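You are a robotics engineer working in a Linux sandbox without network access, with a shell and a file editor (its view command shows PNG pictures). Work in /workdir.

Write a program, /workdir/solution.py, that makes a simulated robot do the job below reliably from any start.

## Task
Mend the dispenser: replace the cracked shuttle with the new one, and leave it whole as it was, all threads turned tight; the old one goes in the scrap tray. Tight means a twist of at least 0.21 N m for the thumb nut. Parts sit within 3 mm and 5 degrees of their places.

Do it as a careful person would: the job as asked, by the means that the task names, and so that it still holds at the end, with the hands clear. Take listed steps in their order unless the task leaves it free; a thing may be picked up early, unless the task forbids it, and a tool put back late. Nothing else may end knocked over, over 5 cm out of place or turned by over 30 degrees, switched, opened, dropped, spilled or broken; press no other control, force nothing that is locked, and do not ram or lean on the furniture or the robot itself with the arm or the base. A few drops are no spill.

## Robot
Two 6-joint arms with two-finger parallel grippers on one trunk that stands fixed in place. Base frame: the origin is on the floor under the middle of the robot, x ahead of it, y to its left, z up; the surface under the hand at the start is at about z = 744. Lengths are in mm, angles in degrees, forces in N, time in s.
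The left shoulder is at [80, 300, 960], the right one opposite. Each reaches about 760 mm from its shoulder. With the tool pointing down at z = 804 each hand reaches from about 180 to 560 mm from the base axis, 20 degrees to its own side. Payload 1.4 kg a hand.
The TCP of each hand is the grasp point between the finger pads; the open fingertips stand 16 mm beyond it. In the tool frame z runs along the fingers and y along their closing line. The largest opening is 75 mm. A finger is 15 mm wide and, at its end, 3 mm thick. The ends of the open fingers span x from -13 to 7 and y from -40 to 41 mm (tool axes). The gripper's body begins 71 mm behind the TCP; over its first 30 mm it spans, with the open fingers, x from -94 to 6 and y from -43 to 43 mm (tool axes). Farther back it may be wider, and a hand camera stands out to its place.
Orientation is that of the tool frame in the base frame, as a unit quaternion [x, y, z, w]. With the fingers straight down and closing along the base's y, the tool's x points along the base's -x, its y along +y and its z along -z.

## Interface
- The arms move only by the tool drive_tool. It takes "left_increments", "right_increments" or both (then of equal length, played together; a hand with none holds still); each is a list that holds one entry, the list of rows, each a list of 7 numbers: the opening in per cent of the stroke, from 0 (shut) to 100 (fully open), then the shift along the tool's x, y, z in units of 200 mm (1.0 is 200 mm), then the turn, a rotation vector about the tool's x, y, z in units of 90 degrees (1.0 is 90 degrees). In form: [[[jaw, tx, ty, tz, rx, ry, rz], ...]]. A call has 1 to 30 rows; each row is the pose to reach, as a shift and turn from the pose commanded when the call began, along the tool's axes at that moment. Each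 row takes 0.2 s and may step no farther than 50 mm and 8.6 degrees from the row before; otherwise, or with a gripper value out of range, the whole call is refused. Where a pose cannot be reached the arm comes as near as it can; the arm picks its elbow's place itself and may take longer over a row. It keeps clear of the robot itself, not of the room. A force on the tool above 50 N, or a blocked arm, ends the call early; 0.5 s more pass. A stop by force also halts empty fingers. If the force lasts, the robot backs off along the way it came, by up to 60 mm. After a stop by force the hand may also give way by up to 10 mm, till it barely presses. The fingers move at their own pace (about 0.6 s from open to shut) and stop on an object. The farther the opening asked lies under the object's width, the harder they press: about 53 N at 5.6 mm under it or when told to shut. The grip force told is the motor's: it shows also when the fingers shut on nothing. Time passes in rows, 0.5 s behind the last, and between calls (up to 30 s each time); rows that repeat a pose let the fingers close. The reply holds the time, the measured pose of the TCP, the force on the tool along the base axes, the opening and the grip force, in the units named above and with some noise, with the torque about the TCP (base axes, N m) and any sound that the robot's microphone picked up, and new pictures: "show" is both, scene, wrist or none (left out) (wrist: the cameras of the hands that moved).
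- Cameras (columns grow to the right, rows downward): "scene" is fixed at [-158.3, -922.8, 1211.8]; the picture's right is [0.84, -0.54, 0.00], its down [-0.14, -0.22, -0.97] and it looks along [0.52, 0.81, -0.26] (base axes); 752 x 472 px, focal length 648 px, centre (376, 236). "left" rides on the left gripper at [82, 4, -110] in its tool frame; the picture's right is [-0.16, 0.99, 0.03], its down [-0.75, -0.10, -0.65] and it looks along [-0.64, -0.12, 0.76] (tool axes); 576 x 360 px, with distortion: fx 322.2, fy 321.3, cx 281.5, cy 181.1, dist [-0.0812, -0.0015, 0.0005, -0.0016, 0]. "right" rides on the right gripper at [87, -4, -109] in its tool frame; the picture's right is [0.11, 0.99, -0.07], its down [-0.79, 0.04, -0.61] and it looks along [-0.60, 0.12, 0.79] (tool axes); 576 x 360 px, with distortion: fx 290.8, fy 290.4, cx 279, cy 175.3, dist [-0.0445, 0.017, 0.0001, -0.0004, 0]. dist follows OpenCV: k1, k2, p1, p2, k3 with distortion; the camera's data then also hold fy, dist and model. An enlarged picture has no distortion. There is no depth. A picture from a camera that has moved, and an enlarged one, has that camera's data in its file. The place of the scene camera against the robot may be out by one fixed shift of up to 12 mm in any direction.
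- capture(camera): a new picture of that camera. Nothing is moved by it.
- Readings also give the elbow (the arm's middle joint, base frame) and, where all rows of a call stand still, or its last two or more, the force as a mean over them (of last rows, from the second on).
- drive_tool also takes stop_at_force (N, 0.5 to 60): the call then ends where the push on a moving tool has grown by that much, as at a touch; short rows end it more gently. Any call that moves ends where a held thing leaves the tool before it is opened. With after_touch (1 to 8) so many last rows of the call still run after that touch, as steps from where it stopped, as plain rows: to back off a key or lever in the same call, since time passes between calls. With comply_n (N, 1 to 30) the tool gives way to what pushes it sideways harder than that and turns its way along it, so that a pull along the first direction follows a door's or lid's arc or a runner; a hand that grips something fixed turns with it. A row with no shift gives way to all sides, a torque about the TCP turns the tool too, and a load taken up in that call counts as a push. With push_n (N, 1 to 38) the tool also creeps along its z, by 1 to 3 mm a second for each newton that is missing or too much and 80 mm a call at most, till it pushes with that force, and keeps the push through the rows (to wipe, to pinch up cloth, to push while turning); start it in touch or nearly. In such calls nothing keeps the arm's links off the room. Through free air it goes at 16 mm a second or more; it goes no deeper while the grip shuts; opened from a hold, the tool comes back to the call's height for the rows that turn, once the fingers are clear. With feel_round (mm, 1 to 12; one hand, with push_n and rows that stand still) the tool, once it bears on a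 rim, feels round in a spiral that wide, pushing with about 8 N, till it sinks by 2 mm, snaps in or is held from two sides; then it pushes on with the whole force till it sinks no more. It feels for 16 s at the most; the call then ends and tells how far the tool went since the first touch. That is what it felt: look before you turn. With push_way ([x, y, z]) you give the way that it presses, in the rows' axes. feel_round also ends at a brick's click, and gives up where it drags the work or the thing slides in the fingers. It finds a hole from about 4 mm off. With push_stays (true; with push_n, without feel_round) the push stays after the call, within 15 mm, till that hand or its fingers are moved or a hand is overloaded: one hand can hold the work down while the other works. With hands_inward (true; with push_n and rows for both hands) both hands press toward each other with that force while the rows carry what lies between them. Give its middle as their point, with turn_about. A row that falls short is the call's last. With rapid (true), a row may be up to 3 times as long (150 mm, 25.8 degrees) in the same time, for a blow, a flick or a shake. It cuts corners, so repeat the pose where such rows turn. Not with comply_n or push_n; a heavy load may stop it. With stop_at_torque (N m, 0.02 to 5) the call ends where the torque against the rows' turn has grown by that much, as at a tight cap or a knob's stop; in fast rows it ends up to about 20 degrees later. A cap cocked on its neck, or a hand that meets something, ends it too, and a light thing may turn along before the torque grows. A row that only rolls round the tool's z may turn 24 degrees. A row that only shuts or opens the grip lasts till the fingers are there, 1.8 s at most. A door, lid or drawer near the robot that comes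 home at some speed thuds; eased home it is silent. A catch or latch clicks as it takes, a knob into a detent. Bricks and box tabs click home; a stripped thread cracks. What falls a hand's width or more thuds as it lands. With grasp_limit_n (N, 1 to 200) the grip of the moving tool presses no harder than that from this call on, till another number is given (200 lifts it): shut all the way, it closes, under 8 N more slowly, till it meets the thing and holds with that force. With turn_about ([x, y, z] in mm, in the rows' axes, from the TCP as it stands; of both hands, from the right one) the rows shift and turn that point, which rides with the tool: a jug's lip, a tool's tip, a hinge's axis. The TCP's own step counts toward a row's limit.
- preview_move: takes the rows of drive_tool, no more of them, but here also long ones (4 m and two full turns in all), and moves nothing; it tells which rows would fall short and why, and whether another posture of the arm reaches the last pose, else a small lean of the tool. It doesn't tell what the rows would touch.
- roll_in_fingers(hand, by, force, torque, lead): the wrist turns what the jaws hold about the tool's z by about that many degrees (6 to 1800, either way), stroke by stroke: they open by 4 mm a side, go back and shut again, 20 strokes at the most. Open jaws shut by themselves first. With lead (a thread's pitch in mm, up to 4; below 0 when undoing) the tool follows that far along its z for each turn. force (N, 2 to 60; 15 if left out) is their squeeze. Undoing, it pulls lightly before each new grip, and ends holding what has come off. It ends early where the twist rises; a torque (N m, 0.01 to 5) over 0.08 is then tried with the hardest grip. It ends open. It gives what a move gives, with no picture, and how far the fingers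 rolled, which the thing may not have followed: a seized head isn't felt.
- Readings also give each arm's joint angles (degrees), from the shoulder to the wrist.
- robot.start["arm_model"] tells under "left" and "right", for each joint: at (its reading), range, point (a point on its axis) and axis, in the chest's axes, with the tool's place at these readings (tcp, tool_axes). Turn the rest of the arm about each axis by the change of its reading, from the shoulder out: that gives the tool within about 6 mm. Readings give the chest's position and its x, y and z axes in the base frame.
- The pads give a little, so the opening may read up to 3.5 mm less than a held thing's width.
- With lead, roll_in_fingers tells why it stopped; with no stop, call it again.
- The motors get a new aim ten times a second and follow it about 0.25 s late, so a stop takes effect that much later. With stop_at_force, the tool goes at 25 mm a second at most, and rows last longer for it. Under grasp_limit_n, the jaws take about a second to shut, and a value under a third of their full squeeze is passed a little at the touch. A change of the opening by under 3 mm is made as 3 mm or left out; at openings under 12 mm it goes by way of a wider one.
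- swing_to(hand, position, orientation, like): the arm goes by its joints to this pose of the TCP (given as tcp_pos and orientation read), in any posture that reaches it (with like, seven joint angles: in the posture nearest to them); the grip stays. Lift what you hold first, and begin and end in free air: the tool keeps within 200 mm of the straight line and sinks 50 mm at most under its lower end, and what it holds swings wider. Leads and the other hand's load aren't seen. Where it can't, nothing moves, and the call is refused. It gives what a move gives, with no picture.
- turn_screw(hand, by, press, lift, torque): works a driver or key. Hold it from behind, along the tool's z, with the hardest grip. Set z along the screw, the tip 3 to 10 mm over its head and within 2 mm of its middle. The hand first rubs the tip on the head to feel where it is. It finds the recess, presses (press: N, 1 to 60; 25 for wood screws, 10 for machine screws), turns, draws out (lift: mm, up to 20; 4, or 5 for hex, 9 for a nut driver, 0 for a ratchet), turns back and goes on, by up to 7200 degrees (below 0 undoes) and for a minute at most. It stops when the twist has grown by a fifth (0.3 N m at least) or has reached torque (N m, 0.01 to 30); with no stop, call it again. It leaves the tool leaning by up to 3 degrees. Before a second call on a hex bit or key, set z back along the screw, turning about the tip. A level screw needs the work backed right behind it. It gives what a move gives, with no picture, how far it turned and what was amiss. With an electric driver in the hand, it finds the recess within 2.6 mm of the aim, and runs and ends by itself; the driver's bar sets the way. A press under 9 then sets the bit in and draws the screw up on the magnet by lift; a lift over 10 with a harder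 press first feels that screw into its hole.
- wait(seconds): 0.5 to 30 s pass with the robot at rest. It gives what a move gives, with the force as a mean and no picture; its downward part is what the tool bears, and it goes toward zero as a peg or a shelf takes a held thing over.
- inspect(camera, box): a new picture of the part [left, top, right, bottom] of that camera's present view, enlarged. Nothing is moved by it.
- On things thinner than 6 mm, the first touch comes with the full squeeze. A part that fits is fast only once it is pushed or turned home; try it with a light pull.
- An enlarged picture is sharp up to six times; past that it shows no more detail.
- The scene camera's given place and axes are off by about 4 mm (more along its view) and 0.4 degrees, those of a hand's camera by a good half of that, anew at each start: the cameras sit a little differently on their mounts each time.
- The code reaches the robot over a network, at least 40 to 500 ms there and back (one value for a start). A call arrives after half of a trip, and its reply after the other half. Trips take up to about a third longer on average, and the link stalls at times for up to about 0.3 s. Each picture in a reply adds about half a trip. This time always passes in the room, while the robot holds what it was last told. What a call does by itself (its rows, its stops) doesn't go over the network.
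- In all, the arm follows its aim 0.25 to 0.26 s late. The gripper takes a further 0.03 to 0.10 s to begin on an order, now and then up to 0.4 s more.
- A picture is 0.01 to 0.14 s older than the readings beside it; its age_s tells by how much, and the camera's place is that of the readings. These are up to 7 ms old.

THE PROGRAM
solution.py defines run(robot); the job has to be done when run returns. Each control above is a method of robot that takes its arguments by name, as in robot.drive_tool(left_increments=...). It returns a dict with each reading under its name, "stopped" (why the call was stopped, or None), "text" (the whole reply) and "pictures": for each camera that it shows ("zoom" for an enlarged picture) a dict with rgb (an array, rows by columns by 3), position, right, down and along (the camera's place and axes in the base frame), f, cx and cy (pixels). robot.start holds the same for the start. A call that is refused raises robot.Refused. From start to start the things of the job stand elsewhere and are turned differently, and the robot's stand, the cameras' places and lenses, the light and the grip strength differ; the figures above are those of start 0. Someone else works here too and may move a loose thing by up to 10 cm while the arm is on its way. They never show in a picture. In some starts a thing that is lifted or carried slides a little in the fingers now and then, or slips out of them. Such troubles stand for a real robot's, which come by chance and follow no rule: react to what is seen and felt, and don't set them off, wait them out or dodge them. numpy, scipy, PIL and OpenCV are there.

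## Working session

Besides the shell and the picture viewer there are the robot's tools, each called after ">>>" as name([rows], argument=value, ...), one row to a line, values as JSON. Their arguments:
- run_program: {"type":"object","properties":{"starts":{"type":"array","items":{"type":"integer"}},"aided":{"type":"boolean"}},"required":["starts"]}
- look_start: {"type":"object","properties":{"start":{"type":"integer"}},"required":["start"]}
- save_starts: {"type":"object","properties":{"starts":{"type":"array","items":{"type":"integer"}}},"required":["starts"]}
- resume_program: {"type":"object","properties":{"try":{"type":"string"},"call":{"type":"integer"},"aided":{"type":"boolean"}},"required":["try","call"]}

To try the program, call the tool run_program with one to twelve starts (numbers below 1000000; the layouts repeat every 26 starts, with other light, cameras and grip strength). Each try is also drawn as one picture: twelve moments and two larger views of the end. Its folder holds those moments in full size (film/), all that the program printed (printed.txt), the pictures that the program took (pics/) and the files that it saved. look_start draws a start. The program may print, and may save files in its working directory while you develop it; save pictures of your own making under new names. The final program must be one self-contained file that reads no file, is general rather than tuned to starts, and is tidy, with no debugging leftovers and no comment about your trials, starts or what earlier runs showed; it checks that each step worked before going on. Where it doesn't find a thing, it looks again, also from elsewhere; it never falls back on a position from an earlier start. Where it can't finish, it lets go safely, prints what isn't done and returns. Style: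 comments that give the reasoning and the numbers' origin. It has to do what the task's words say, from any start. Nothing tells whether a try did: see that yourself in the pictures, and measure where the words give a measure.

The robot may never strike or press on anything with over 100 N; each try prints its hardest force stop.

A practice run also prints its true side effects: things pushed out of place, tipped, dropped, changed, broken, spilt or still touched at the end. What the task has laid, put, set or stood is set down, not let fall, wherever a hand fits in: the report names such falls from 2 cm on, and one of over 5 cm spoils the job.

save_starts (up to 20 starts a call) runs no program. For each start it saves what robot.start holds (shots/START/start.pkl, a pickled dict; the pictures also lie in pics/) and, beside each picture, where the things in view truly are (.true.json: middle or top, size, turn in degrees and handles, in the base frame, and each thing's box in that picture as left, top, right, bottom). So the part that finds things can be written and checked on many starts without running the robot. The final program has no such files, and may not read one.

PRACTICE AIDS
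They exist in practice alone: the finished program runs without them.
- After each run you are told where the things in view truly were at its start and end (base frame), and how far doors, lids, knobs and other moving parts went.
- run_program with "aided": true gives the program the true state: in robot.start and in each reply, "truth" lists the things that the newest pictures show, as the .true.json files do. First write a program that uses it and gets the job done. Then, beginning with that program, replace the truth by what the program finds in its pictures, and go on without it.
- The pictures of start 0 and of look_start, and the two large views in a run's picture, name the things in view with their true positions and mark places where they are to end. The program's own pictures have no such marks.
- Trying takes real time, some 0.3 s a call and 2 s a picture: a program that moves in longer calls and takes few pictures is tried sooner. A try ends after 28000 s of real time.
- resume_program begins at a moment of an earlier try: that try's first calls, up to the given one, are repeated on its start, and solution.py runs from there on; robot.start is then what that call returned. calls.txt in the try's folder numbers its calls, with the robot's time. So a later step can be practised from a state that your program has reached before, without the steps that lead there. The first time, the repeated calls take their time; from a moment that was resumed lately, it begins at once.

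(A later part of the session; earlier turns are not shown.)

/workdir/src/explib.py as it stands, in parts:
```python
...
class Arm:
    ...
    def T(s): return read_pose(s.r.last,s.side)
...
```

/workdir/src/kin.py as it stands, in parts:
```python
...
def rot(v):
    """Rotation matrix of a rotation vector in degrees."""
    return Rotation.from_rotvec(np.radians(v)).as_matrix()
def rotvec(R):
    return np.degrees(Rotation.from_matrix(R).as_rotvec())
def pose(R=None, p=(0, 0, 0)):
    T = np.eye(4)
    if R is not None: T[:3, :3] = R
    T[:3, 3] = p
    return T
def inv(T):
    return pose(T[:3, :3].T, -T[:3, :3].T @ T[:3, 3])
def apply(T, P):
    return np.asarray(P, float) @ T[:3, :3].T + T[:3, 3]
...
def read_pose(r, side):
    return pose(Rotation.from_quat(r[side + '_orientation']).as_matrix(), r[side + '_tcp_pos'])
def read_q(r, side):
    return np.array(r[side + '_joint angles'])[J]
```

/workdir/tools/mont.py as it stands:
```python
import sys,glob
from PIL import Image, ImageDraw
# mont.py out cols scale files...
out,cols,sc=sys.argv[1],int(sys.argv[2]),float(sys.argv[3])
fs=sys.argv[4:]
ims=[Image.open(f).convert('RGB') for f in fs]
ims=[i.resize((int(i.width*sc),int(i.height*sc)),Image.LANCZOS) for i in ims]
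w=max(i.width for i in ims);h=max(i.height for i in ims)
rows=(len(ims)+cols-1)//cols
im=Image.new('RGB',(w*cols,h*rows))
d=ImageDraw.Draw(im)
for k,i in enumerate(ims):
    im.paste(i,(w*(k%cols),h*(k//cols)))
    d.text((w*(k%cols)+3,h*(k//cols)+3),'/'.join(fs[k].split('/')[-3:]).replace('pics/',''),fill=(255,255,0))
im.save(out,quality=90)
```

View /tmp/a.jpg

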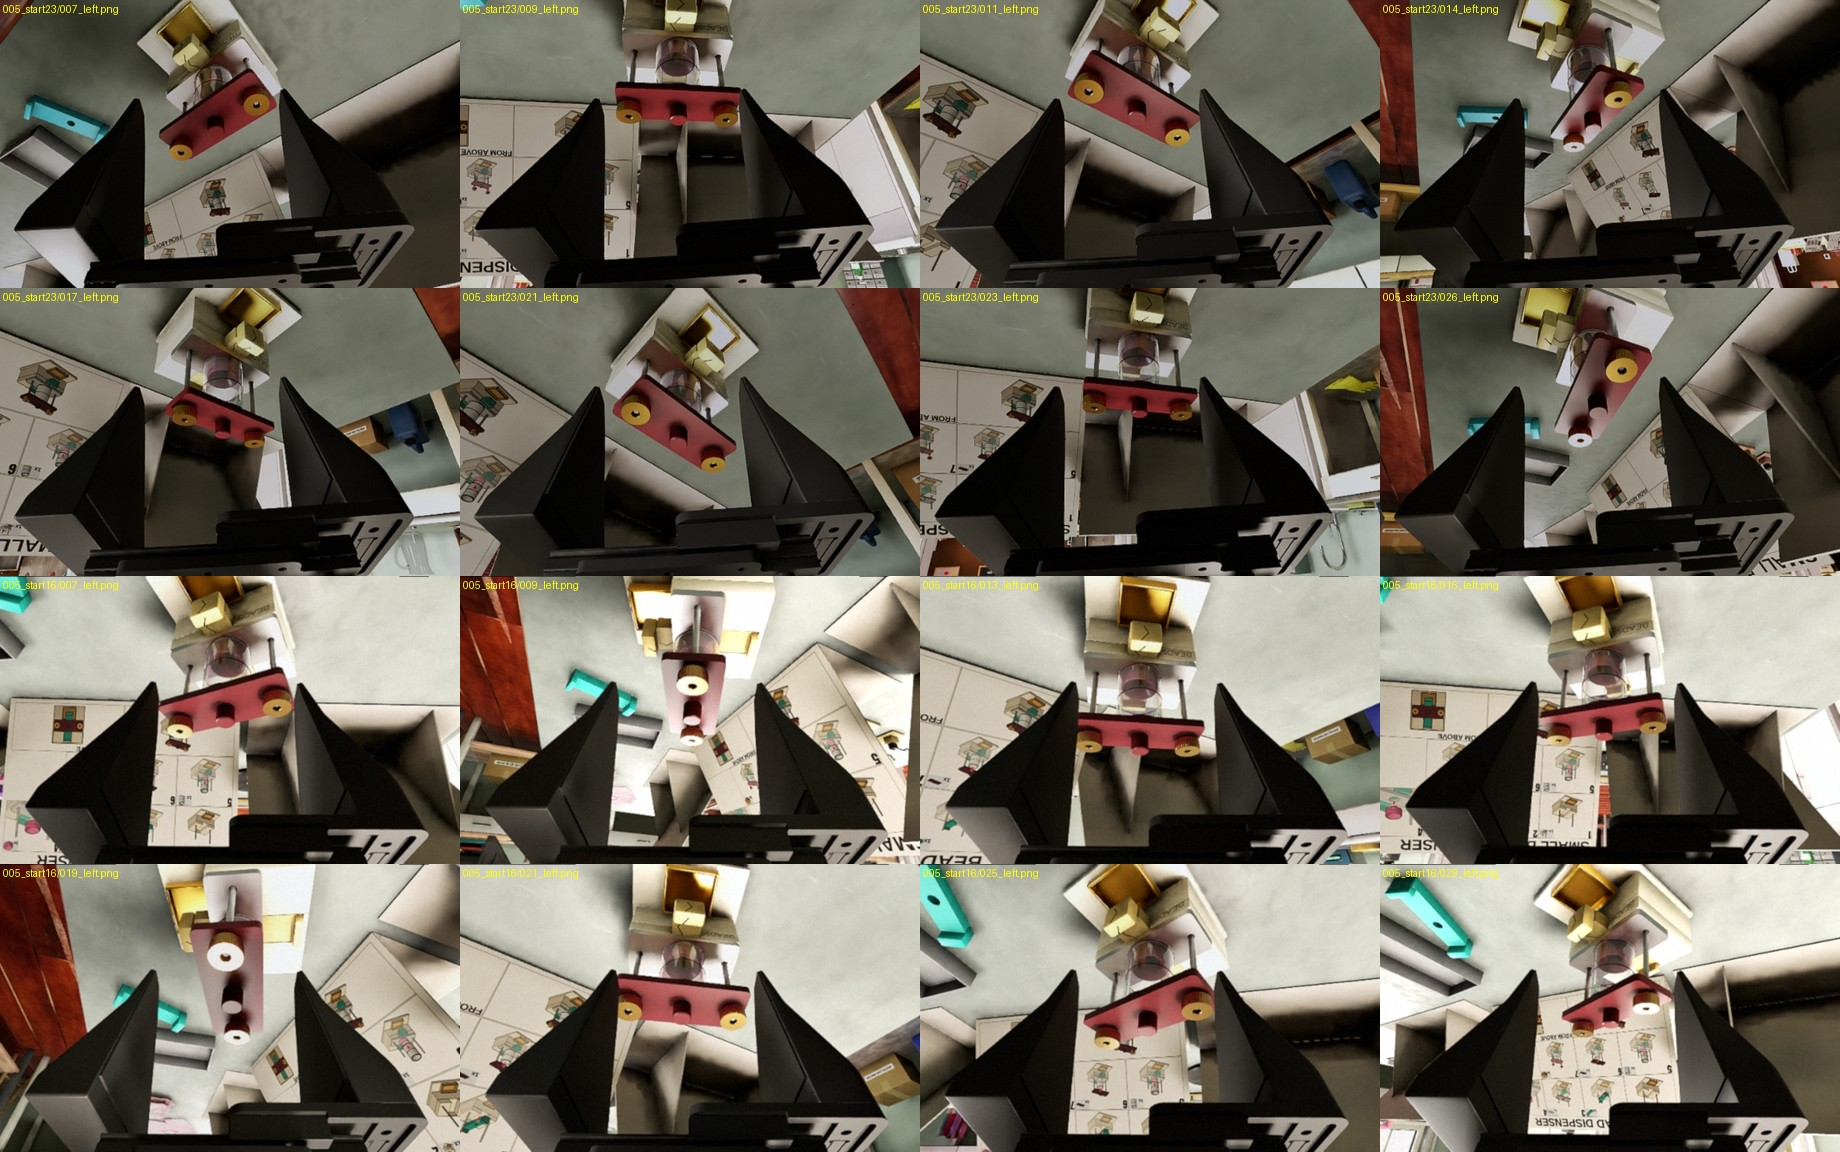

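```bash
cd /workdir && cat > tools/truth.py <<'E'
import json,numpy as np
def things(s):
    seen={}
    for c in ['scene','left','right']:
        for t in json.load(open(f'/workdir/shots/{s}/pics/000_{c}.true.json'))['things']:
            if 'centre' in t: seen[(t['name'],tuple(t['centre']))]=t
    return list(seen.values())
def scale(th):
    d={t['name']:t for t in th if 'centre' in t}
    a=list(d['dispenser base']['size'])+[d['top plate']['size'][0]]
    return sum(a)/(134+163+164+126)
if __name__=='__main__':
    np.set_printoptions(precision=2,suppress=True,linewidth=200)
    acc={}
    for s in range(26):
        th=things(s); d={t['name']:t for t in th}; k=scale(th)
        b=d['dispenser base']; z0=(sum(b['foot_top_z'])/2+b['centre'][2])/2-82*k; c=np.array(d['top plate']['centre'][:2]); a=np.radians(b['yaw'])
        R=np.array([[np.cos(a),-np.sin(a)],[np.sin(a),np.cos(a)]])
        for t in th:
            if 'shirt' in t['name'] or 'leaflet' in t['name'] or 'tray' in t['name']: continue
            p=R.T@(np.array(t['centre'][:2])-c)/k
            if t['name']=='thumb nut': p[0]=abs(p[0])
            acc.setdefault(t['name'],[]).append(np.r_[np.array(t['size'])/k,p,(np.array(t['foot_top_z'])-z0)/k])
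    for n,v in acc.items(): print(n,len(v),np.mean(v,0),np.std(v,0))
E
python3 tools/truth.py; python3 - <<'E'
import pickle,numpy as np,sys
sys.path.insert(0,'/workdir/src')
from kin import *
np.set_printoptions(precision=2,suppress=True,linewidth=200)
for s in range(0,26,2):
    d=pickle.load(open(f'/workdir/shots/{s}/start.pkl','rb'))
    for side in('left',):
        p=d['pictures'][side];T=read_pose(d,side)
        C=inv(T)@pose(np.array([p['right'],p['down'],p['along']]).T,p['position'])
        print(s,side,C[:3,3],C[:3,0],C[:3,2],p['f'],p['cx'],p['cy'],p['dist'],d[side+'_orientation'],d[side+'_gripper_width'])
E
```

```text
dispenser base 26 [134.03 162.94 164.07   0.02  -5.42  -0.   163.94] [0.27 0.22 0.2  0.36 0.34 0.18 0.23]
shuttle 26 [ 31.94 125.96  30.   150.6    4.96   0.03  30.  ] [  0.28   0.25   0.29  79.3  115.85   0.25   0.32]
guide plate 26 [125.96  51.99   8.     0.     0.    66.71  74.69] [0.25 0.28 0.32 0.   0.   0.38 0.34]
pink hopper cone 26 [42.64 42.64 24.99  0.    0.   67.68 92.7 ] [0.32 0.32 0.29 0.   0.   0.38 0.35]
hopper tube 25 [ 50.04  50.04  69.96   0.     0.    74.62 144.62] [0.3  0.3  0.34 0.   0.   0.35 0.34]
top plate 26 [125.96  51.99  31.94   0.     0.   138.69 170.62] [0.25 0.28 0.28 0.   0.   0.41 0.35]
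thumb nut 52 [ 24.99  24.99  15.05  50.02  -0.   152.58 167.6 ] [0.29 0.29 0.27 0.45 0.53 0.35 0.41]
cracked shuttle 26 [ 31.94 125.96  30.    -0.05   2.99  49.94  79.93] [0.28 0.25 0.29 0.44 0.39 0.3  0.21]
0 left [  80.72    4.24 -110.42] [-0.16  0.99  0.03] [-0.64 -0.12  0.76] 322.2 281.5 181.1 [-0.08 -0.    0.   -0.    0.  ] [0.002, 1.0, -0.002, 0.0] 75.1
2 left [  76.31   13.45 -108.17] [-0.05  1.   -0.01] [-0.65 -0.02  0.76] 321.2 284.0 181.9 [-0.03  0.   -0.   -0.    0.  ] [0.004, 1.0, 0.003, -0.011] 75.0
4 left [  79.1     9.73 -106.7 ] [0.02 1.   0.  ] [-0.56  0.01  0.83] 286.3 291.5 181.0 [-0.02  0.01 -0.   -0.    0.  ] [0.004, 1.0, -0.003, -0.001] 75.0
6 left [  86.05    7.12 -108.7 ] [0.   1.   0.03] [-0.62 -0.02  0.79] 341.1 296.6 190.8 [-0.02  0.01 -0.    0.    0.  ] [-0.001, 1.0, 0.003, 0.002] 75.0
8 left [  78.9     3.53 -107.39] [-0.12  0.99 -0.1 ] [-0.63 -0.    0.77] 348.9 278.0 178.1 [-0.07  0.02  0.    0.    0.  ] [0.0, 1.0, 0.002, 0.0] 74.9
10 left [  76.54   10.15 -106.08] [-0.12  0.99 -0.1 ] [-0.59  0.01  0.81] 341.2 292.8 183.6 [-0.07  0.02  0.    0.    0.  ] [0.004, 1.0, -0.003, 0.004] 75.1
12 left [  83.31   14.1  -111.02] [-0.1   0.99  0.03] [-0.61 -0.09  0.79] 306.4 289.1 178.9 [-0.05  0.01  0.    0.    0.  ] [0.004, 1.0, 0.003, 0.0] 75.1
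14 left [  82.12    8.92 -109.51] [-0.08  1.    0.05] [-0.54 -0.09  0.84] 331.4 284.7 182.5 [-0.06  0.02  0.   -0.    0.  ] [0.004, 1.0, -0.001, 0.003] 75.1
16 left [  81.23    3.92 -111.35] [0.01 1.   0.  ] [-0.65  0.    0.76] 341.6 290.9 190.8 [-0.03  0.02  0.    0.    0.  ] [-0.003, 1.0, -0.003, 0.002] 75.0
18 left [  83.78   13.33 -109.38] [-0.06  1.   -0.03] [-0.56 -0.01  0.83] 299.1 299.1 176.7 [-0.02  0.01 -0.    0.    0.  ] [0.0, 1.0, -0.004, 0.001] 75.0
20 left [  79.85   12.5  -106.06] [-0.04  1.    0.09] [-0.66 -0.09  0.74] 335.7 297.3 175.8 [-0.02 -0.   -0.   -0.    0.  ] [0.001, 1.0, -0.003, -0.002] 75.0
22 left [  78.02   13.41 -111.1 ] [-0.13  0.99 -0.06] [-0.54 -0.02  0.84] 289.1 290.1 183.5 [-0.03  0.    0.   -0.    0.  ] [0.001, 1.0, 0.003, -0.004] 75.0
24 left [  81.21   10.56 -107.4 ] [-0.07  1.    0.06] [-0.61 -0.09  0.78] 366.5 294.4 188.7 [-0.07  0.01  0.    0.    0.  ] [0.0, 1.0, -0.003, -0.001] 74.9
```

```bash
cd /workdir && cat > src/vis.py <<'E'
import cv2
import numpy as np
from kin import *

class View:
    """One picture with its lens; T is the camera's pose as the robot reads it."""
    def __init__(s, pic):
        s.rgb = np.asarray(pic['rgb'], np.uint8)
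        u, _, vt = np.linalg.svd(np.array([pic['right'], pic['down'], pic['along']]).T)
        s.T = pose(u @ vt, pic['position'])
        s.f = np.array([pic['f'], pic.get('fy', pic['f'])], float)
        s.c = np.array([pic['cx'], pic['cy']], float) - .5
        s.dist = np.array(pic.get('dist', np.zeros(5)), float)
        s.h, s.w = s.rgb.shape[:2]
        s._img = None
    @property
    def img(s):
        if s._img is None:
            a = cv2.GaussianBlur(s.rgb.astype(np.float32), (0, 0), .6)
            s._img = (16 * np.sqrt(a + 10)).astype(np.float32)
        return s._img
    def project(s, P):
        z = np.maximum(P[..., 2], 1.)
        x, y = P[..., 0] / z, P[..., 1] / z
        k1, k2, p1, p2, k3 = s.dist
        r = np.minimum(x * x + y * y, 2.)
        g = 1 + r * (k1 + r * (k2 + r * k3))
        return np.stack([x * g + 2 * p1 * x * y + p2 * (r + 2 * x * x), y * g + p1 * (r + 2 * y * y) + 2 * p2 * x * y], -1) * s.f + s.c
    def rays(s, uv):
        K = np.array([[s.f[0], 0, s.c[0]], [0, s.f[1], s.c[1]], [0, 0, 1]])
        xy = cv2.undistortPoints(np.asarray(uv, float).reshape(-1, 1, 2), K, s.dist).reshape(-1, 2)
        return np.c_[xy, np.ones(len(xy))]

class Prism:
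    """Upright convex prism. hole: only its rims count, and it hides nothing."""
    def __init__(s, name, poly, z0, z1, solid=True, rims=(0, 1), sides=True):
        s.name, s.poly, s.z, s.solid, s.rims, s.sides = name, np.array(poly, float), (z0, z1), solid, rims, sides
        e = np.roll(s.poly, -1, 0) - s.poly
        s.n = np.c_[e[:, 1], -e[:, 0]] / np.linalg.norm(e, axis=1)[:, None]
        s.d = (s.n * s.poly).sum(1)
        s.N = np.vstack([np.c_[s.n, np.zeros(len(e))], [0, 0, -1], [0, 0, 1]]); s.D = np.r_[s.d, -z0, z1]
        s.sharp = (s.n * np.roll(s.n, 1, 0)).sum(1) < .6
    def segments(s):
        n = len(s.poly); nx = np.roll(s.poly, -1, 0); o = np.ones((n, 1))
        A = np.vstack([np.c_[s.poly, o * s.z[0]], np.c_[s.poly, o * s.z[1]], np.c_[s.poly, o * s.z[0]]])
        B = np.vstack([np.c_[nx, o * s.z[0]], np.c_[nx, o * s.z[1]], np.c_[s.poly, o * s.z[1]]])
        return A, B
    def shown(s, eye):
        n = len(s.poly); front = s.n @ eye[:2] > s.d; prev = np.roll(front, 1)
        lo, hi = eye[2] < s.z[0], eye[2] > s.z[1]
        if not s.sides: return np.r_[np.full(n, lo and 0 in s.rims), np.full(n, hi and 1 in s.rims), np.zeros(n, bool)]
        return np.r_[(front | lo) & (0 in s.rims), (front | hi) & (1 in s.rims), (front != prev) | (s.sharp & front)]
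    def hides(s, eye, P, grow=-.15):
        num = (s.D + grow) - s.N @ eye; den = (P - eye) @ s.N.T
        with np.errstate(divide='ignore', invalid='ignore'): t = num / den
        t0 = np.where(den < 0, t, 0).max(1); t1 = np.where(den >= 0, t, 1).min(1)
        return np.maximum(t0, 0) < np.minimum(t1, 1)

def disc(r, x=0, y=0, n=40):
    a = np.arange(n) * 2 * np.pi / n
    return np.c_[x + r * np.cos(a), y + r * np.sin(a)]
def rect(x0, x1, y0, y1, r=0):
    if not r: return np.array([[x1, y1], [x0, y1], [x0, y0], [x1, y0]], float)
    out = []
    for k, (x, y) in enumerate([(x1 - r, y1 - r), (x0 + r, y1 - r), (x0 + r, y0 + r), (x1 - r, y0 + r)]):
        a = np.radians(90 * k + np.linspace(0, 90, 5)); out.append(np.c_[x + r * np.cos(a), y + r * np.sin(a)])
    return np.vstack(out)

def sample(prisms, eye, f, gap=4., use=None):
    """Visible edge points as (segment number, fraction)."""
    seg = [p.segments() for p in prisms]; A = np.vstack([a for a, b in seg]); B = np.vstack([b for a, b in seg])
    on = np.concatenate([p.shown(eye) & (use is None or use(p.name)) for p in prisms])
    M = (A + B) / 2 - eye; dist = np.linalg.norm(M, axis=1)
    px = np.linalg.norm(np.cross(B - A, M), axis=1) / dist ** 2 * f * on
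    cum = np.r_[0, np.cumsum(px)]; at = np.arange(gap / 2, cum[-1], gap)
    i = np.searchsorted(cum, at, 'right') - 1; t = (at - cum[i]) / px[i]
    P = A[i] + t[:, None] * (B - A)[i]; ok = np.ones(len(P), bool)
    for p in prisms:
        if p.solid: ok[ok] = ~p.hides(eye, P[ok])
    return i[ok], t[ok]
def points(prisms, i, t):
    seg = [p.segments() for p in prisms]; A = np.vstack([a for a, b in seg]); B = np.vstack([b for a, b in seg])
    D = (B - A)[i]
    return A[i] + t[:, None] * D, D / np.linalg.norm(D, axis=1)[:, None]
def owners(prisms, i):
    return np.concatenate([[k] * 3 * len(p.poly) for k, p in enumerate(prisms)])[i]

def normals(view, P, D):
    uv = view.project(P); t = view.project(P + .2 * D) - uv
    t /= np.maximum(np.linalg.norm(t, axis=1), 1e-9)[:, None]
    return uv, np.c_[-t[:, 1], t[:, 0]]
def profile(view, uv, n, reach):
    """Edge strength across each edge point, at half-pixel steps."""
    o = np.arange(-reach - 1, reach + 1.01, .5); t = np.c_[n[:, 1], -n[:, 0]]; acc = 0
    for a in (-1.5, 0, 1.5):
        m = (uv[:, None] + o[None, :, None] * n[:, None] + a * t[:, None]).astype(np.float32)
        acc = acc + cv2.remap(view.img, m[..., 0], m[..., 1], cv2.INTER_CUBIC, borderMode=cv2.BORDER_REPLICATE)
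    g = (acc[:, 2:] - acc[:, :-2]) / 3
    lum = g.mean(2, keepdims=True)
    return o[1:-1], np.sqrt(lum[..., 0] ** 2 + 1.5 * ((g - lum) ** 2).sum(2))
def peaks(view, uv, n, reach, floor=2., k=3):
    o, g = profile(view, uv, n, reach)
    a, b, c = g[:, :-2], g[:, 1:-1], g[:, 2:]
    top = np.where((b > a) & (b >= c) & (b > floor), b, 0)
    pos = o[1:-1] + .25 * (a - c) / np.minimum(a - 2 * b + c, -1e-6)
    j = np.argsort(-top, 1)[:, :k]
    return np.take_along_axis(pos, j, 1), np.take_along_axis(top, j, 1)
def draw(view, uv, path=None, zoom=2, im=None, col=(0, 255, 0)):
    if im is None: im = cv2.resize(view.rgb, None, fx=zoom, fy=zoom, interpolation=cv2.INTER_CUBIC)
    for u, v in uv:
        if 0 <= u < view.w - 1 and 0 <= v < view.h - 1: im[int((v + .5) * zoom), int((u + .5) * zoom)] = col; im[int((v + .5) * zoom), int((u + .5) * zoom) - 1] = col
    if path: cv2.imwrite(path, im[..., ::-1])
    return im
E
cat > tools/geom.py <<'E'
import sys,json; sys.path.insert(0,'/workdir/src'); sys.path.insert(0,'/workdir/tools')
from vis import *
import truth
from PIL import Image
np.set_printoptions(precision=2,suppress=True,linewidth=200)
G0=dict(fz0=2,fz1=8,fy0=-87,bx=64,by0=-28,by1=72,bz=50,ch=15.6,rod=3.5,knob=9,hub=9,hubz=155.6,sw=15,sk=-46,sr=60,srz=78,cx=27,cy0=-82,cy1=-36,cz=22,nh=4.,kz=169.6,pr=6)
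def model(g):
    return [Prism('foot',rect(-67,67,g['fy0'],g['fy0']+163),g['fz0'],g['fz1']),
      Prism('block',rect(-g['bx'],g['bx'],g['by0'],g['by1']),g['fz1'],g['bz']),
      Prism('cheek',rect(-g['bx'],-g['ch'],g['by0'],g['by1']),g['bz'],66.6,rims=(1,)),
      Prism('cheek',rect(g['ch'],g['bx'],g['by0'],g['by1']),g['bz'],66.6,rims=(1,)),
      Prism('cup',rect(-g['cx'],g['cx'],g['cy0'],g['cy1']),g['fz1'],g['cz']),
      Prism('rod',disc(g['rod'],50),66.6,164),Prism('rod',disc(g['rod'],-50),66.6,164),
      Prism('guide',rect(-63,63,-26,26,g['pr']),66.6,74.6),
      Prism('tube',disc(25),74.6,144.6),
      Prism('top',rect(-63,63,-26,26,g['pr']),144.6,152.6),
      Prism('knob',disc(g['knob']),152.6,g['kz']),
      *[p for x in(-50,50) for p in (Prism('nut',disc(12.5,x),g['hubz'],167.6),Prism('hub',disc(g['hub'],x),152.6,g['hubz']),Prism('bore',disc(g['nh'],x),160,167.6,False,(1,),False))],
      Prism('sh',rect(-g['sw'],g['sw'],g['sk'],66),50,66),Prism('shk',rect(-16,16,-60,g['sk']),50,80),Prism('shr',rect(-g['sw'],g['sw'],g['sr'],66),66,g['srz'])]
def load(f):
    p=json.load(open(f[:-4]+'.json')); p['rgb']=np.array(Image.open(f).convert('RGB')); return View(p)
def disp_pose(th):
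    d={t['name']:t for t in th if 'centre' in t}; k=truth.scale(th); b=d['dispenser base']
    nuts=[t['centre'] for t in th if t['name']=='thumb nut']
    c=np.mean([d['top plate']['centre']]+nuts,0) if len(nuts)==2 else d['top plate']['centre']
    z=np.mean([b['foot_top_z'][0],b['foot_top_z'][1]-164*k,b['centre'][2]-82*k,d['top plate']['foot_top_z'][1]-170.6*k,d['top plate']['foot_top_z'][0]-138.6*k,d['top plate']['centre'][2]-154.6*k])
    return pose(rot([0,0,b['yaw']]),[c[0],c[1],z]),k
def fit_pose(v,M,T,k,reaches=(24,16,10,6,4,3,3),gap=5,mask=None,use=None,rotprior=3.,mid=(0,0,90)):
    """T object in camera"""
    for reach in reaches:
        i,t=sample(M,inv(T)[:3,3]/k,v.f[0],gap,use); P,D=points(M,i,t)
        uv,n=normals(v,apply(T,P*k),D@T[:3,:3].T)
        ok=(uv>3).all(1)&(uv<[v.w-4,v.h-4]).all(1)
        if mask is not None: ok[ok]=mask[uv[ok,1].astype(int),uv[ok,0].astype(int)]
        i,t,P,uv,n=i[ok],t[ok],P[ok],uv[ok],n[ok]
        pos,st=peaks(v,uv,n,reach,k=4)
        for it in range(5):
            sg=max(.5,reach*.5*.8**it)
            Pc=apply(T,P*k); r0=((v.project(Pc)-uv)*n).sum(1); r=pos-r0[:,None]
            w=np.minimum(st,15)*np.exp(-.5*(r/sg)**2); W=w.sum(1); rr=(w*r).sum(1)/(W+1e-9); W=W/(W+3)
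            c=apply(T,np.array(mid)*k)
            gx=np.stack([((v.project(Pc+.1*e)-uv)*n).sum(1)-r0 for e in np.eye(3)],1)*10
            Jm=np.c_[gx,np.cross(Pc-c,gx)*np.pi/180]
            lam=np.diag([0,0,.002,rotprior*.03,rotprior*.03,rotprior*.03])*sg**2*30
            d=np.linalg.solve(Jm.T@(Jm*W[:,None])+lam+1e-6*np.eye(6),Jm.T@(W*rr))*1.3
            T=pose(None,c+d[:3])@pose(rot(d[3:]))@pose(None,-c)@T
    return T,dict(i=i,t=t,uv=uv,n=n,pos=pos,st=st,W=W,r=rr)
def shift_search(v,M,T,k,R=60,mask=None,use=None):
    i,t=sample(M,inv(T)[:3,3]/k,v.f[0],6,use); P,D=points(M,i,t); uv,n=normals(v,apply(T,P*k),D@T[:3,:3].T)
    im=cv2.GaussianBlur(v.img,(0,0),1.5); gx=cv2.Sobel(im,-1,1,0)/8; gy=cv2.Sobel(im,-1,0,1)/8
    a,b,c=(gx*gx).sum(2),(gx*gy).sum(2),(gy*gy).sum(2); den=a+c+8
    c2=cv2.GaussianBlur((a-c)/den,(0,0),1.5); s2=cv2.GaussianBlur(2*b/den,(0,0),1.5)
    if mask is not None: c2*=mask; s2*=mask
    pad=2*R; c2=np.pad(c2,pad); s2=np.pad(s2,pad); sc=np.zeros((2*R+1,2*R+1))
    for (u,w),(nx,ny) in zip(np.round(uv).astype(int),n):
        if -R<=u<v.w+R and -R<=w<v.h+R:
            sl=np.s_[w+R:w+3*R+1,u+R:u+3*R+1]; sc+=(nx*nx-ny*ny)*c2[sl]+2*nx*ny*s2[sl]
    dv,du=np.array(np.unravel_index(sc.argmax(),sc.shape))-R
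    m=uv.mean(0); r=v.rays([m,m+[du,dv]]); r/=np.linalg.norm(r,axis=1)[:,None]
    return pose(rot(np.degrees(np.cross(r[0],r[1]))))@T
if __name__=='__main__':
    fs=[('003_start1',1),('003_start4',1),('004_start8',1),('004_start8',2),('004_start12',1),('004_start12',2)]
    g=dict(G0); V=[]
    for d,j in fs:
        v=load(f'/workdir/runs/{d}/pics/00{j}_zoom.png'); O,k=disp_pose(truth.things(int(d.split('start')[1])))
        T=shift_search(v,model(g),inv(v.T)@O,k,70); V.append([v,T,k])
    keys=list(g)
    for rnd,reach in enumerate([12,10,8,6,5,4,3,3]):
        H=np.eye(len(keys))*3.; bb=np.zeros(len(keys)); M=model(g); Ms=[model({**g,q:g[q]+.1}) for q in keys]
        for e in V:
            v,T,k=e; T,o=fit_pose(v,M,T,k,(reach,reach),rotprior=300); e[1]=T
            f=lambda Mm:((v.project(apply(T,points(Mm,o['i'],o['t'])[0]*k))-o['uv'])*o['n']).sum(1)
            r0=f(M); Jm=np.stack([(f(m)-r0)*10 for m in Ms],1)
            r=o['pos']-r0[:,None]; w=np.minimum(o['st'],15)*np.exp(-.5*(r/(reach*.5))**2); W=w.sum(1); rr=(w*r).sum(1)/(W+1e-9); W=W/(W+3)
            H+=Jm.T@(Jm*W[:,None]); bb+=Jm.T@(W*rr)
        for q,x in zip(keys,np.linalg.solve(H,bb)): g[q]+=x
    print({q:round(float(x),1) for q,x in g.items()})
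    for j,(v,T,k) in enumerate(V):
        M=model(g); i,t=sample(M,inv(T)[:3,3]/k,v.f[0],2); draw(v,v.project(apply(T,points(M,i,t)[0]*k)),f'/tmp/g{j}.png',1,col=(0,0,255) if j in(2,3) else (0,255,0))
E
python3 tools/geom.py && python3 tools/mont.py /tmp/a.jpg 2 1.2 /tmp/g[0-5].png
```

```text
{'fz0': 6.4, 'fz1': 8.5, 'fy0': -88.6, 'bx': 62.8, 'by0': -26.1, 'by1': 70.9, 'bz': 49.8, 'ch': 17.0, 'rod': 3.0, 'knob': 8.9, 'hub': 8.0, 'hubz': 156.5, 'sw': 16.0, 'sk': -47.0, 'sr': 57.6, 'srz': 77.6, 'cx': 27.9, 'cy0': -80.1, 'cy1': -36.0, 'cz': 22.3, 'nh': 3.6, 'kz': 169.6, 'pr': 5.0}
```

View /tmp/a.jpg

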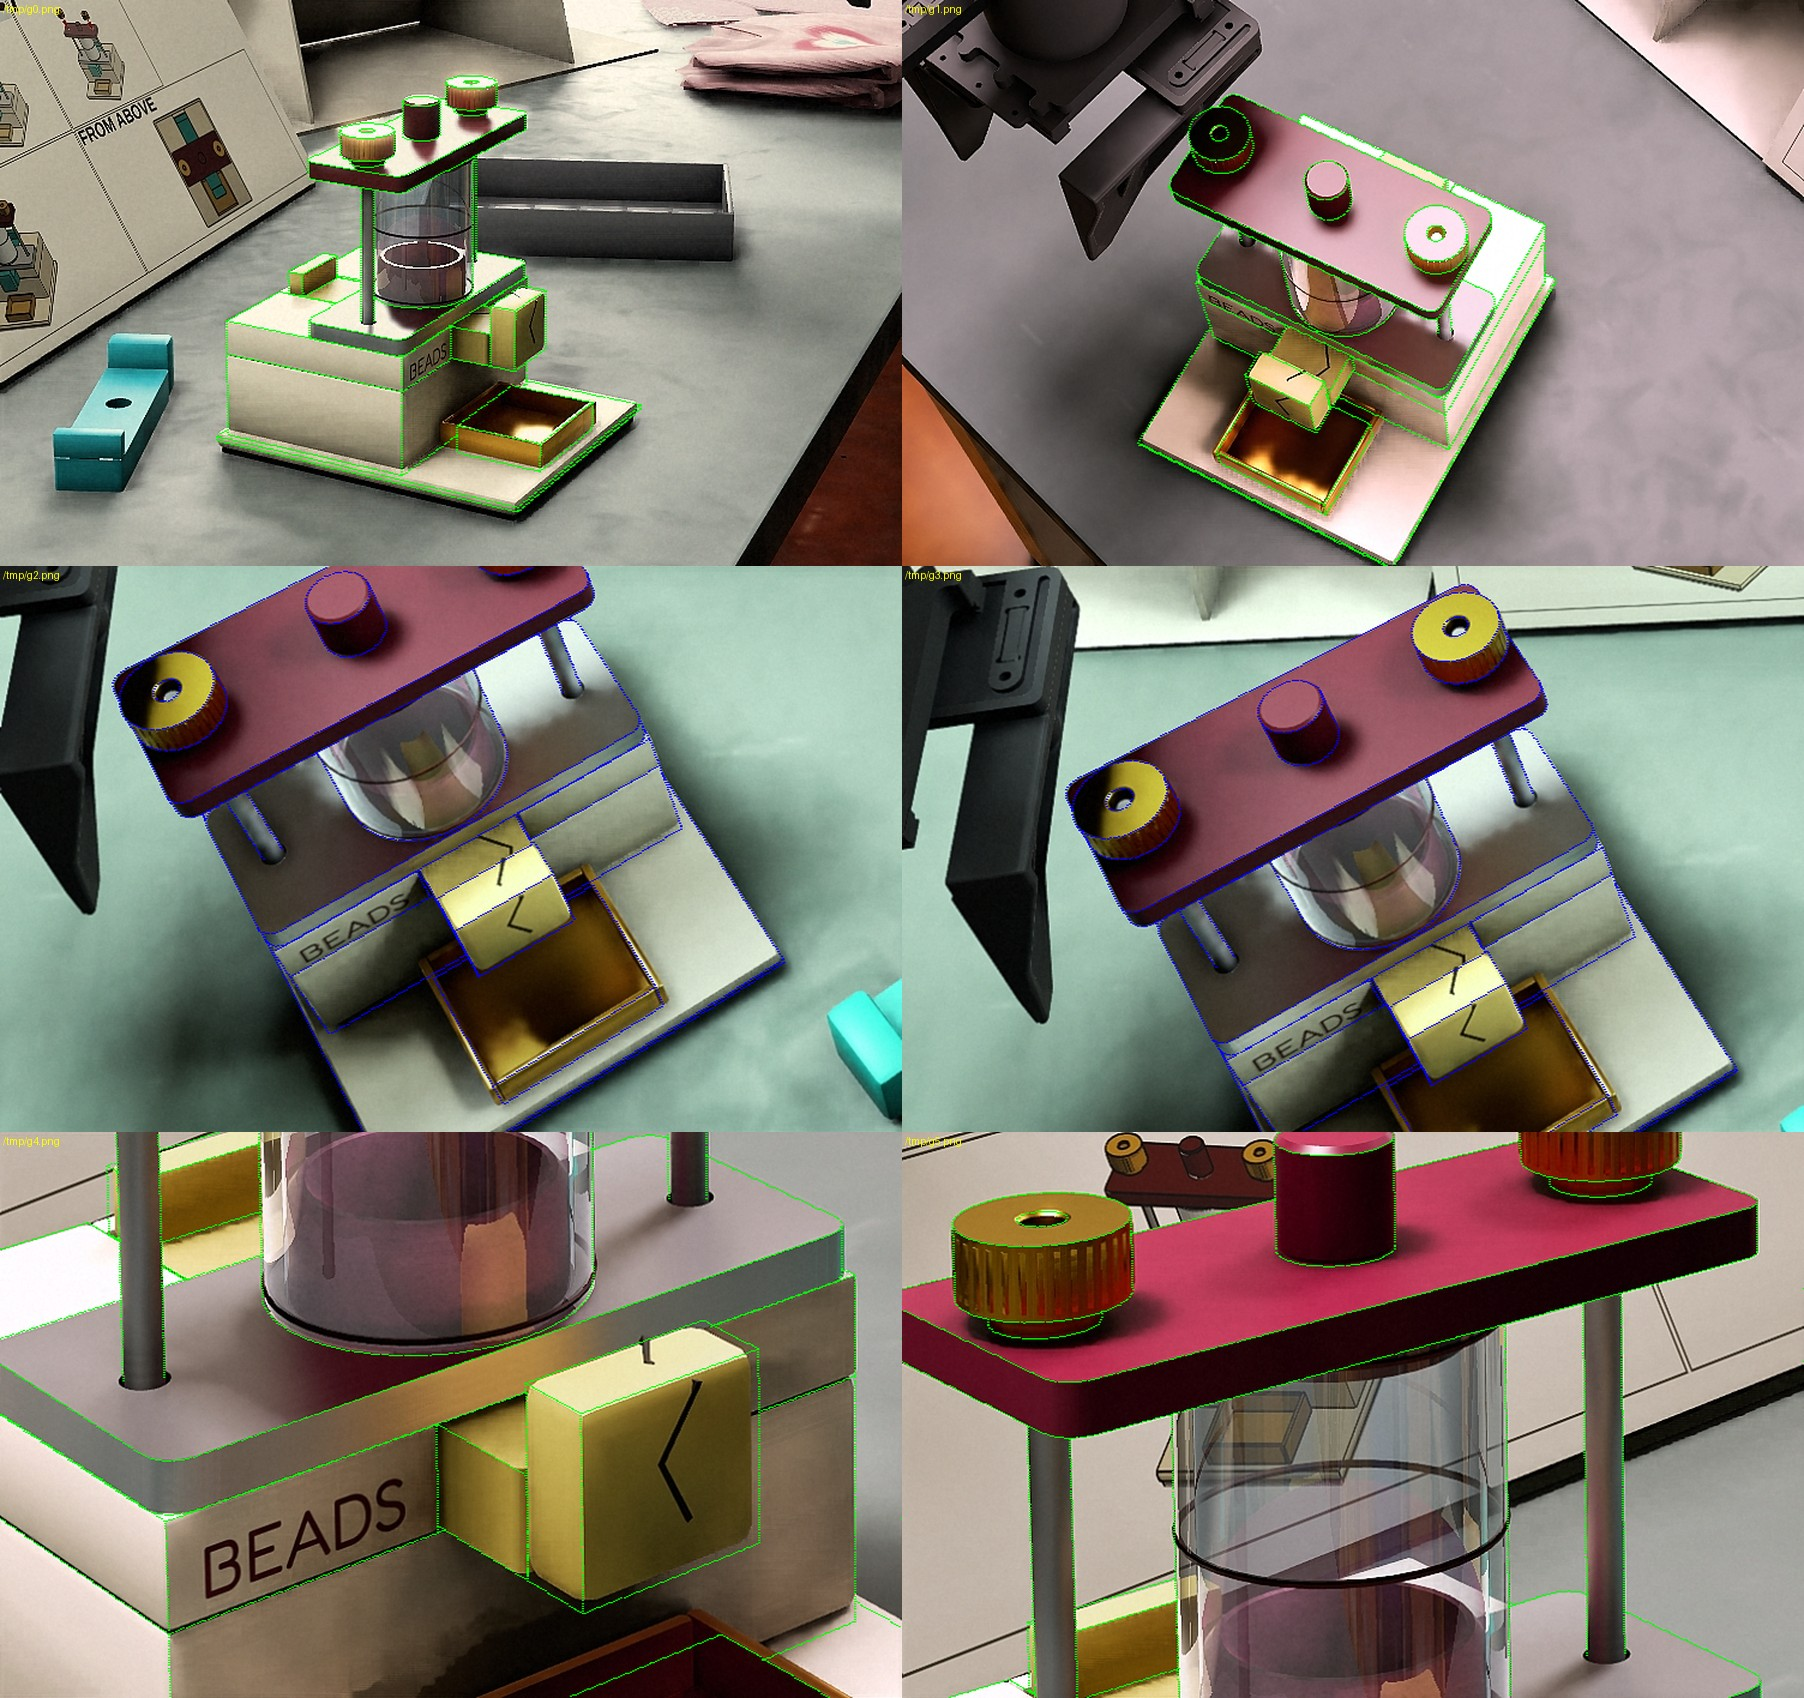

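```bash
cd /workdir && python3 - <<'E'
import re
s=open('tools/geom.py').read()
s=re.sub(r"G0=dict\(.*\)\n","G0=dict(fz0=2.5,fz1=9.7,fy0=-87,bx=63,by0=-26,by1=71,bz=50,ch=17,rod=3,knob=9,hub=8,hubz=156.6,sw=16,sk=-46,sr=58,srz=78,cx=28,cy0=-80,cy1=-32,cz=24,nh=3.6,kz=169.6,pr=5)\n",s)
open('tools/geom.py','w').write(s)
E
cat > tools/a2.py <<'E'
from geom import *
import pickle
for run in sys.argv[1:]:
    L=pickle.load(open(run+'/log.pkl','rb')); O,k=disp_pose(L[0][2]['truth'])
    V=[];last=L[0][2]
    for i,(n,kw,r,note) in enumerate(L):
        if 'left_tcp_pos' in r: last=r
        if n=='capture' and 'left' in r['pictures']: V.append((i,View(r['pictures']['left']),last,note))
    sd=np.std([v.rgb.astype(float).mean(2) for _,v,_,_ in V[:24]],0); mean=np.median([v.rgb.astype(float).mean(2) for _,v,_,_ in V[:24]],0)
    m=(mean<35)&(sd<14); m[270:]=True
    mask=cv2.dilate(cv2.morphologyEx(m.astype(np.uint8),cv2.MORPH_CLOSE,np.ones((25,25))),np.ones((7,7)))==0
    M=model(G0); out=[]; prev=None
    for j,(i,v,r,note) in enumerate(V):
        T=shift_search(v,M,inv(v.T)@O,k,45,mask)
        T,o=fit_pose(v,M,T,k,(10,8,6,4,3,2,2,1.5,1.5,1.5),3,mask,rotprior=.5)
        C=O@inv(T); X=inv(read_pose(r,'left'))@v.T; Tt=C@inv(X); Tr=read_pose(r,'left')
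        print(i,'q',read_q(r,'left').round(0),'dp',Tt[:3,3]-Tr[:3,3],'dr(tool)',rotvec(Tr[:3,:3].T@Tt[:3,:3]),round(o['W'].mean(),2),len(o['W'])) if j<14 or 24<=j<36 else 0
        out.append(dict(q=read_q(r,'left'),C=C,read=v.T,Tr=Tr,W=o['W'].mean(),cmd=note['left'],F=r['left_ft_force']))
        if j<4:
            ii,t=sample(M,inv(T)[:3,3]/k,v.f[0],1.5); draw(v,v.project(apply(T,points(M,ii,t)[0]*k)),f'/tmp/g{j}.png',2)
    pickle.dump((L[0][2],out),open(run+'/poses.pkl','wb')) if 0 else pickle.dump((L[0][2],out),open('/tmp/poses_'+run.split('/')[-1]+'.pkl','wb'))
E
time python3 tools/a2.py runs/005_start16 runs/005_start23 && python3 tools/mont.py /tmp/a.jpg 2 .8 /tmp/g[0-3].png
```

```text
6 q [18. 17. 86. 59. 97. 21.] dp [-1.49  3.08 -3.38] dr(tool) [ 0.87  3.64 -0.41] 0.61 967
8 q [ -2.  27.  74.  69.  72. -62.] dp [-2.47 -1.99 -2.33] dr(tool) [ 3.11 -0.82 -1.55] 0.63 804
11 q [ 31.  24.  80.  66. 111.  66.] dp [ 0.54  6.9  -4.37] dr(tool) [-2.05  3.71  0.37] 0.62 908
14 q [ 24.   8. 101.  50. 106.  34.] dp [-2.34  2.85 -4.99] dr(tool) [0.18 3.88 0.33] 0.59 1003
16 q [  6.  40.  54.  80.  80. -61.] dp [-2.89 -0.13 -2.76] dr(tool) [ 3.19 -0.64 -1.24] 0.64 782
18 q [21. 36. 56. 82. 98. 57.] dp [ 0.29  4.46 -1.75] dr(tool) [-1.39  3.81 -0.37] 0.61 818
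21 q [14. 16. 92. 54. 93.  7.] dp [-2.39  0.77 -3.47] dr(tool) [ 1.64  3.26 -0.49] 0.6 1081
25 q [  8.  -2. 113.  42.  85. -10.] dp [-2.66 -0.36 -4.65] dr(tool) [ 2.58  2.38 -0.75] 0.6 1002
29 q [ 25.   7. 106.  48. 103.  34.] dp [-1.66  4.69 -4.21] dr(tool) [0.11 3.9  0.04] 0.61 1151
33 q [ -7.  33.  66.  75.  63. -79.] dp [-1.49 -2.78 -1.13] dr(tool) [ 2.55 -1.87 -2.02] 0.62 756
36 q [  8.  34.  61.  78.  86. -36.] dp [-1.9   1.99 -2.82] dr(tool) [ 3.39  0.75 -1.16] 0.61 1116
38 q [ 10.  24.  73.  75.  88. -13.] dp [-2.28  1.36 -1.06] dr(tool) [ 2.67  2.29 -1.14] 0.64 1033
40 q [12. 35. 60. 78. 90. -1.] dp [-1.48  2.1  -0.77] dr(tool) [ 2.1   2.7  -0.94] 0.61 1090
43 q [  4.  29.  73.  65.  76. -46.] dp [-2.62 -0.26 -3.08] dr(tool) [ 3.3   0.32 -1.26] 0.63 779
79 q [12. 28. 73. 64. 90. -1.] dp [-2.12  0.28 -3.27] dr(tool) [ 2.03  2.96 -0.54] 0.64 991
102 q [11. 27. 74. 64. 90. -1.] dp [-2.02  0.24 -2.69] dr(tool) [ 2.03  2.9  -0.61] 0.64 949
104 q [11. 27. 74. 64. 90. -1.] dp [-2.11  0.26 -2.62] dr(tool) [ 2.03  2.9  -0.62] 0.64 950
106 q [11. 27. 74. 64. 90. -1.] dp [-2.01  0.19 -3.17] dr(tool) [ 2.03  2.89 -0.63] 0.64 949
108 q [11. 28. 74. 64. 90. -1.] dp [-2.04  0.18 -2.99] dr(tool) [ 2.03  2.87 -0.61] 0.64 945
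110 q [11. 27. 74. 64. 90. -1.] dp [-2.05  0.18 -2.95] dr(tool) [ 2.06  2.85 -0.59] 0.63 941
112 q [11. 28. 74. 64. 90. -1.] dp [-2.13  0.12 -2.69] dr(tool) [ 2.01  2.84 -0.63] 0.64 935
114 q [11. 27. 74. 64. 90. -2.] dp [-1.94  0.32 -3.16] dr(tool) [ 2.06  2.85 -0.64] 0.64 926
116 q [10. 27. 74. 64. 90. -2.] dp [-2.17  0.02 -2.99] dr(tool) [ 2.05  2.85 -0.62] 0.65 945
118 q [11. 28. 74. 64. 90. -2.] dp [-2.17  0.23 -2.93] dr(tool) [ 2.1   2.81 -0.63] 0.64 945
120 q [11. 27. 74. 64. 90. -2.] dp [-1.71  0.94 -2.67] dr(tool) [ 2.06  2.86 -0.72] 0.64 947
122 q [11. 27. 74. 64. 90. -2.] dp [-1.7   1.44 -2.69] dr(tool) [ 2.06  2.86 -0.78] 0.64 947
6 q [  7.  25.  71.  83.  90. -29.] dp [-2.6  -1.01  0.3 ] dr(tool) [-0.62 -2.13 -0.55] 0.66 945
8 q [ 16.   5. 101.  57.  97.  22.] dp [-1.27 -3.08  1.59] dr(tool) [ 1.24 -1.91 -0.73] 0.69 697
10 q [14. 27. 70. 79. 94. 51.] dp [ 0.36 -4.24  0.48] dr(tool) [ 1.82 -1.17 -0.63] 0.66 901
12 q [ -6.  15.  91.  65.  71. -64.] dp [-2.28  0.32  1.62] dr(tool) [-1.36 -1.32  0.37] 0.66 851
15 q [ 31.  12.  96.  64. 111.  69.] dp [-0.6  -4.6   1.18] dr(tool) [ 1.96 -0.27 -1.23] 0.64 929
18 q [15. 27. 74. 78. 91. 61.] dp [ 0.5  -3.94  0.52] dr(tool) [ 2.03 -0.92 -0.52] 0.66 1048
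20 q [ 24.  -4. 113.  50. 106.  36.] dp [-0.58 -4.93  1.98] dr(tool) [ 1.32 -1.46 -1.3 ] 0.68 761
22 q [  2.  23.  79.  72.  80. -62.] dp [-2.92 -1.23  0.86] dr(tool) [-1.55 -1.29 -0.03] 0.69 828
24 q [  8.  26.  71.  81.  90. -19.] dp [-2.39 -1.81 -0.05] dr(tool) [-0.21 -2.35 -0.52] 0.66 936
26 q [ 27.  25.  75.  78. 108.  82.] dp [ 0.35 -4.2   1.17] dr(tool) [ 1.95  0.1  -1.3 ] 0.65 903
28 q [10. 34. 61. 82. 91. 35.] dp [-0.05 -3.83 -0.14] dr(tool) [ 1.46 -1.71 -0.52] 0.7 680
30 q [19. 20. 79. 75. 98. 58.] dp [ 0.33 -3.87  0.8 ] dr(tool) [ 1.99 -0.89 -0.99] 0.64 931
33 q [ 12.   3. 107.  51.  92.   7.] dp [-1.25 -3.81  2.06] dr(tool) [ 0.75 -2.03 -0.58] 0.67 792
37 q [  4. -15. 124.  44.  84. -11.] dp [-2.22 -2.    3.51] dr(tool) [ 0.18 -2.2  -0.03] 0.67 831
68 q [ 8. 15. 91. 59. 89. -2.] dp [-2.07 -2.27  1.62] dr(tool) [ 0.58 -2.31 -0.39] 0.72 652
91 q [ 8. 14. 92. 59. 90. -1.] dp [-1.96 -2.39  1.49] dr(tool) [ 0.57 -2.34 -0.46] 0.7 673
93 q [ 8. 14. 92. 59. 90. -1.] dp [-2.25 -2.97  1.7 ] dr(tool) [ 0.58 -2.34 -0.35] 0.71 673
95 q [ 8. 14. 92. 59. 90. -2.] dp [-2.24 -3.29  1.71] dr(tool) [ 0.59 -2.34 -0.3 ] 0.71 673
97 q [ 8. 14. 92. 59. 90. -2.] dp [-2.18 -3.71  1.92] dr(tool) [ 0.54 -2.35 -0.31] 0.71 672
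99 q [ 8. 14. 92. 59. 90. -2.] dp [-2.22 -3.54  1.48] dr(tool) [ 0.52 -2.32 -0.3 ] 0.7 673
101 q [ 8. 14. 92. 59. 90. -2.] dp [-2.15 -3.69  1.6 ] dr(tool) [ 0.51 -2.32 -0.28] 0.71 666
103 q [ 7. 14. 92. 59. 90. -2.] dp [-2.16 -3.75  1.76] dr(tool) [ 0.49 -2.32 -0.3 ] 0.7 664
105 q [ 7. 14. 92. 59. 90. -2.] dp [-2.11 -3.25  1.87] dr(tool) [ 0.46 -2.36 -0.3 ] 0.7 661
107 q [ 7. 14. 92. 59. 90. -2.] dp [-2.1  -3.01  1.85] dr(tool) [ 0.46 -2.34 -0.33] 0.7 661
109 q [ 7. 14. 92. 59. 90. -2.] dp [-1.96 -2.62  1.86] dr(tool) [ 0.42 -2.36 -0.42] 0.7 661
111 q [ 7. 14. 92. 59. 90. -2.] dp [-1.78 -2.34  1.88] dr(tool) [ 0.4  -2.33 -0.5 ] 0.7 657
real	0m15.881s
user	0m15.541s
sys	0m0.501s
```

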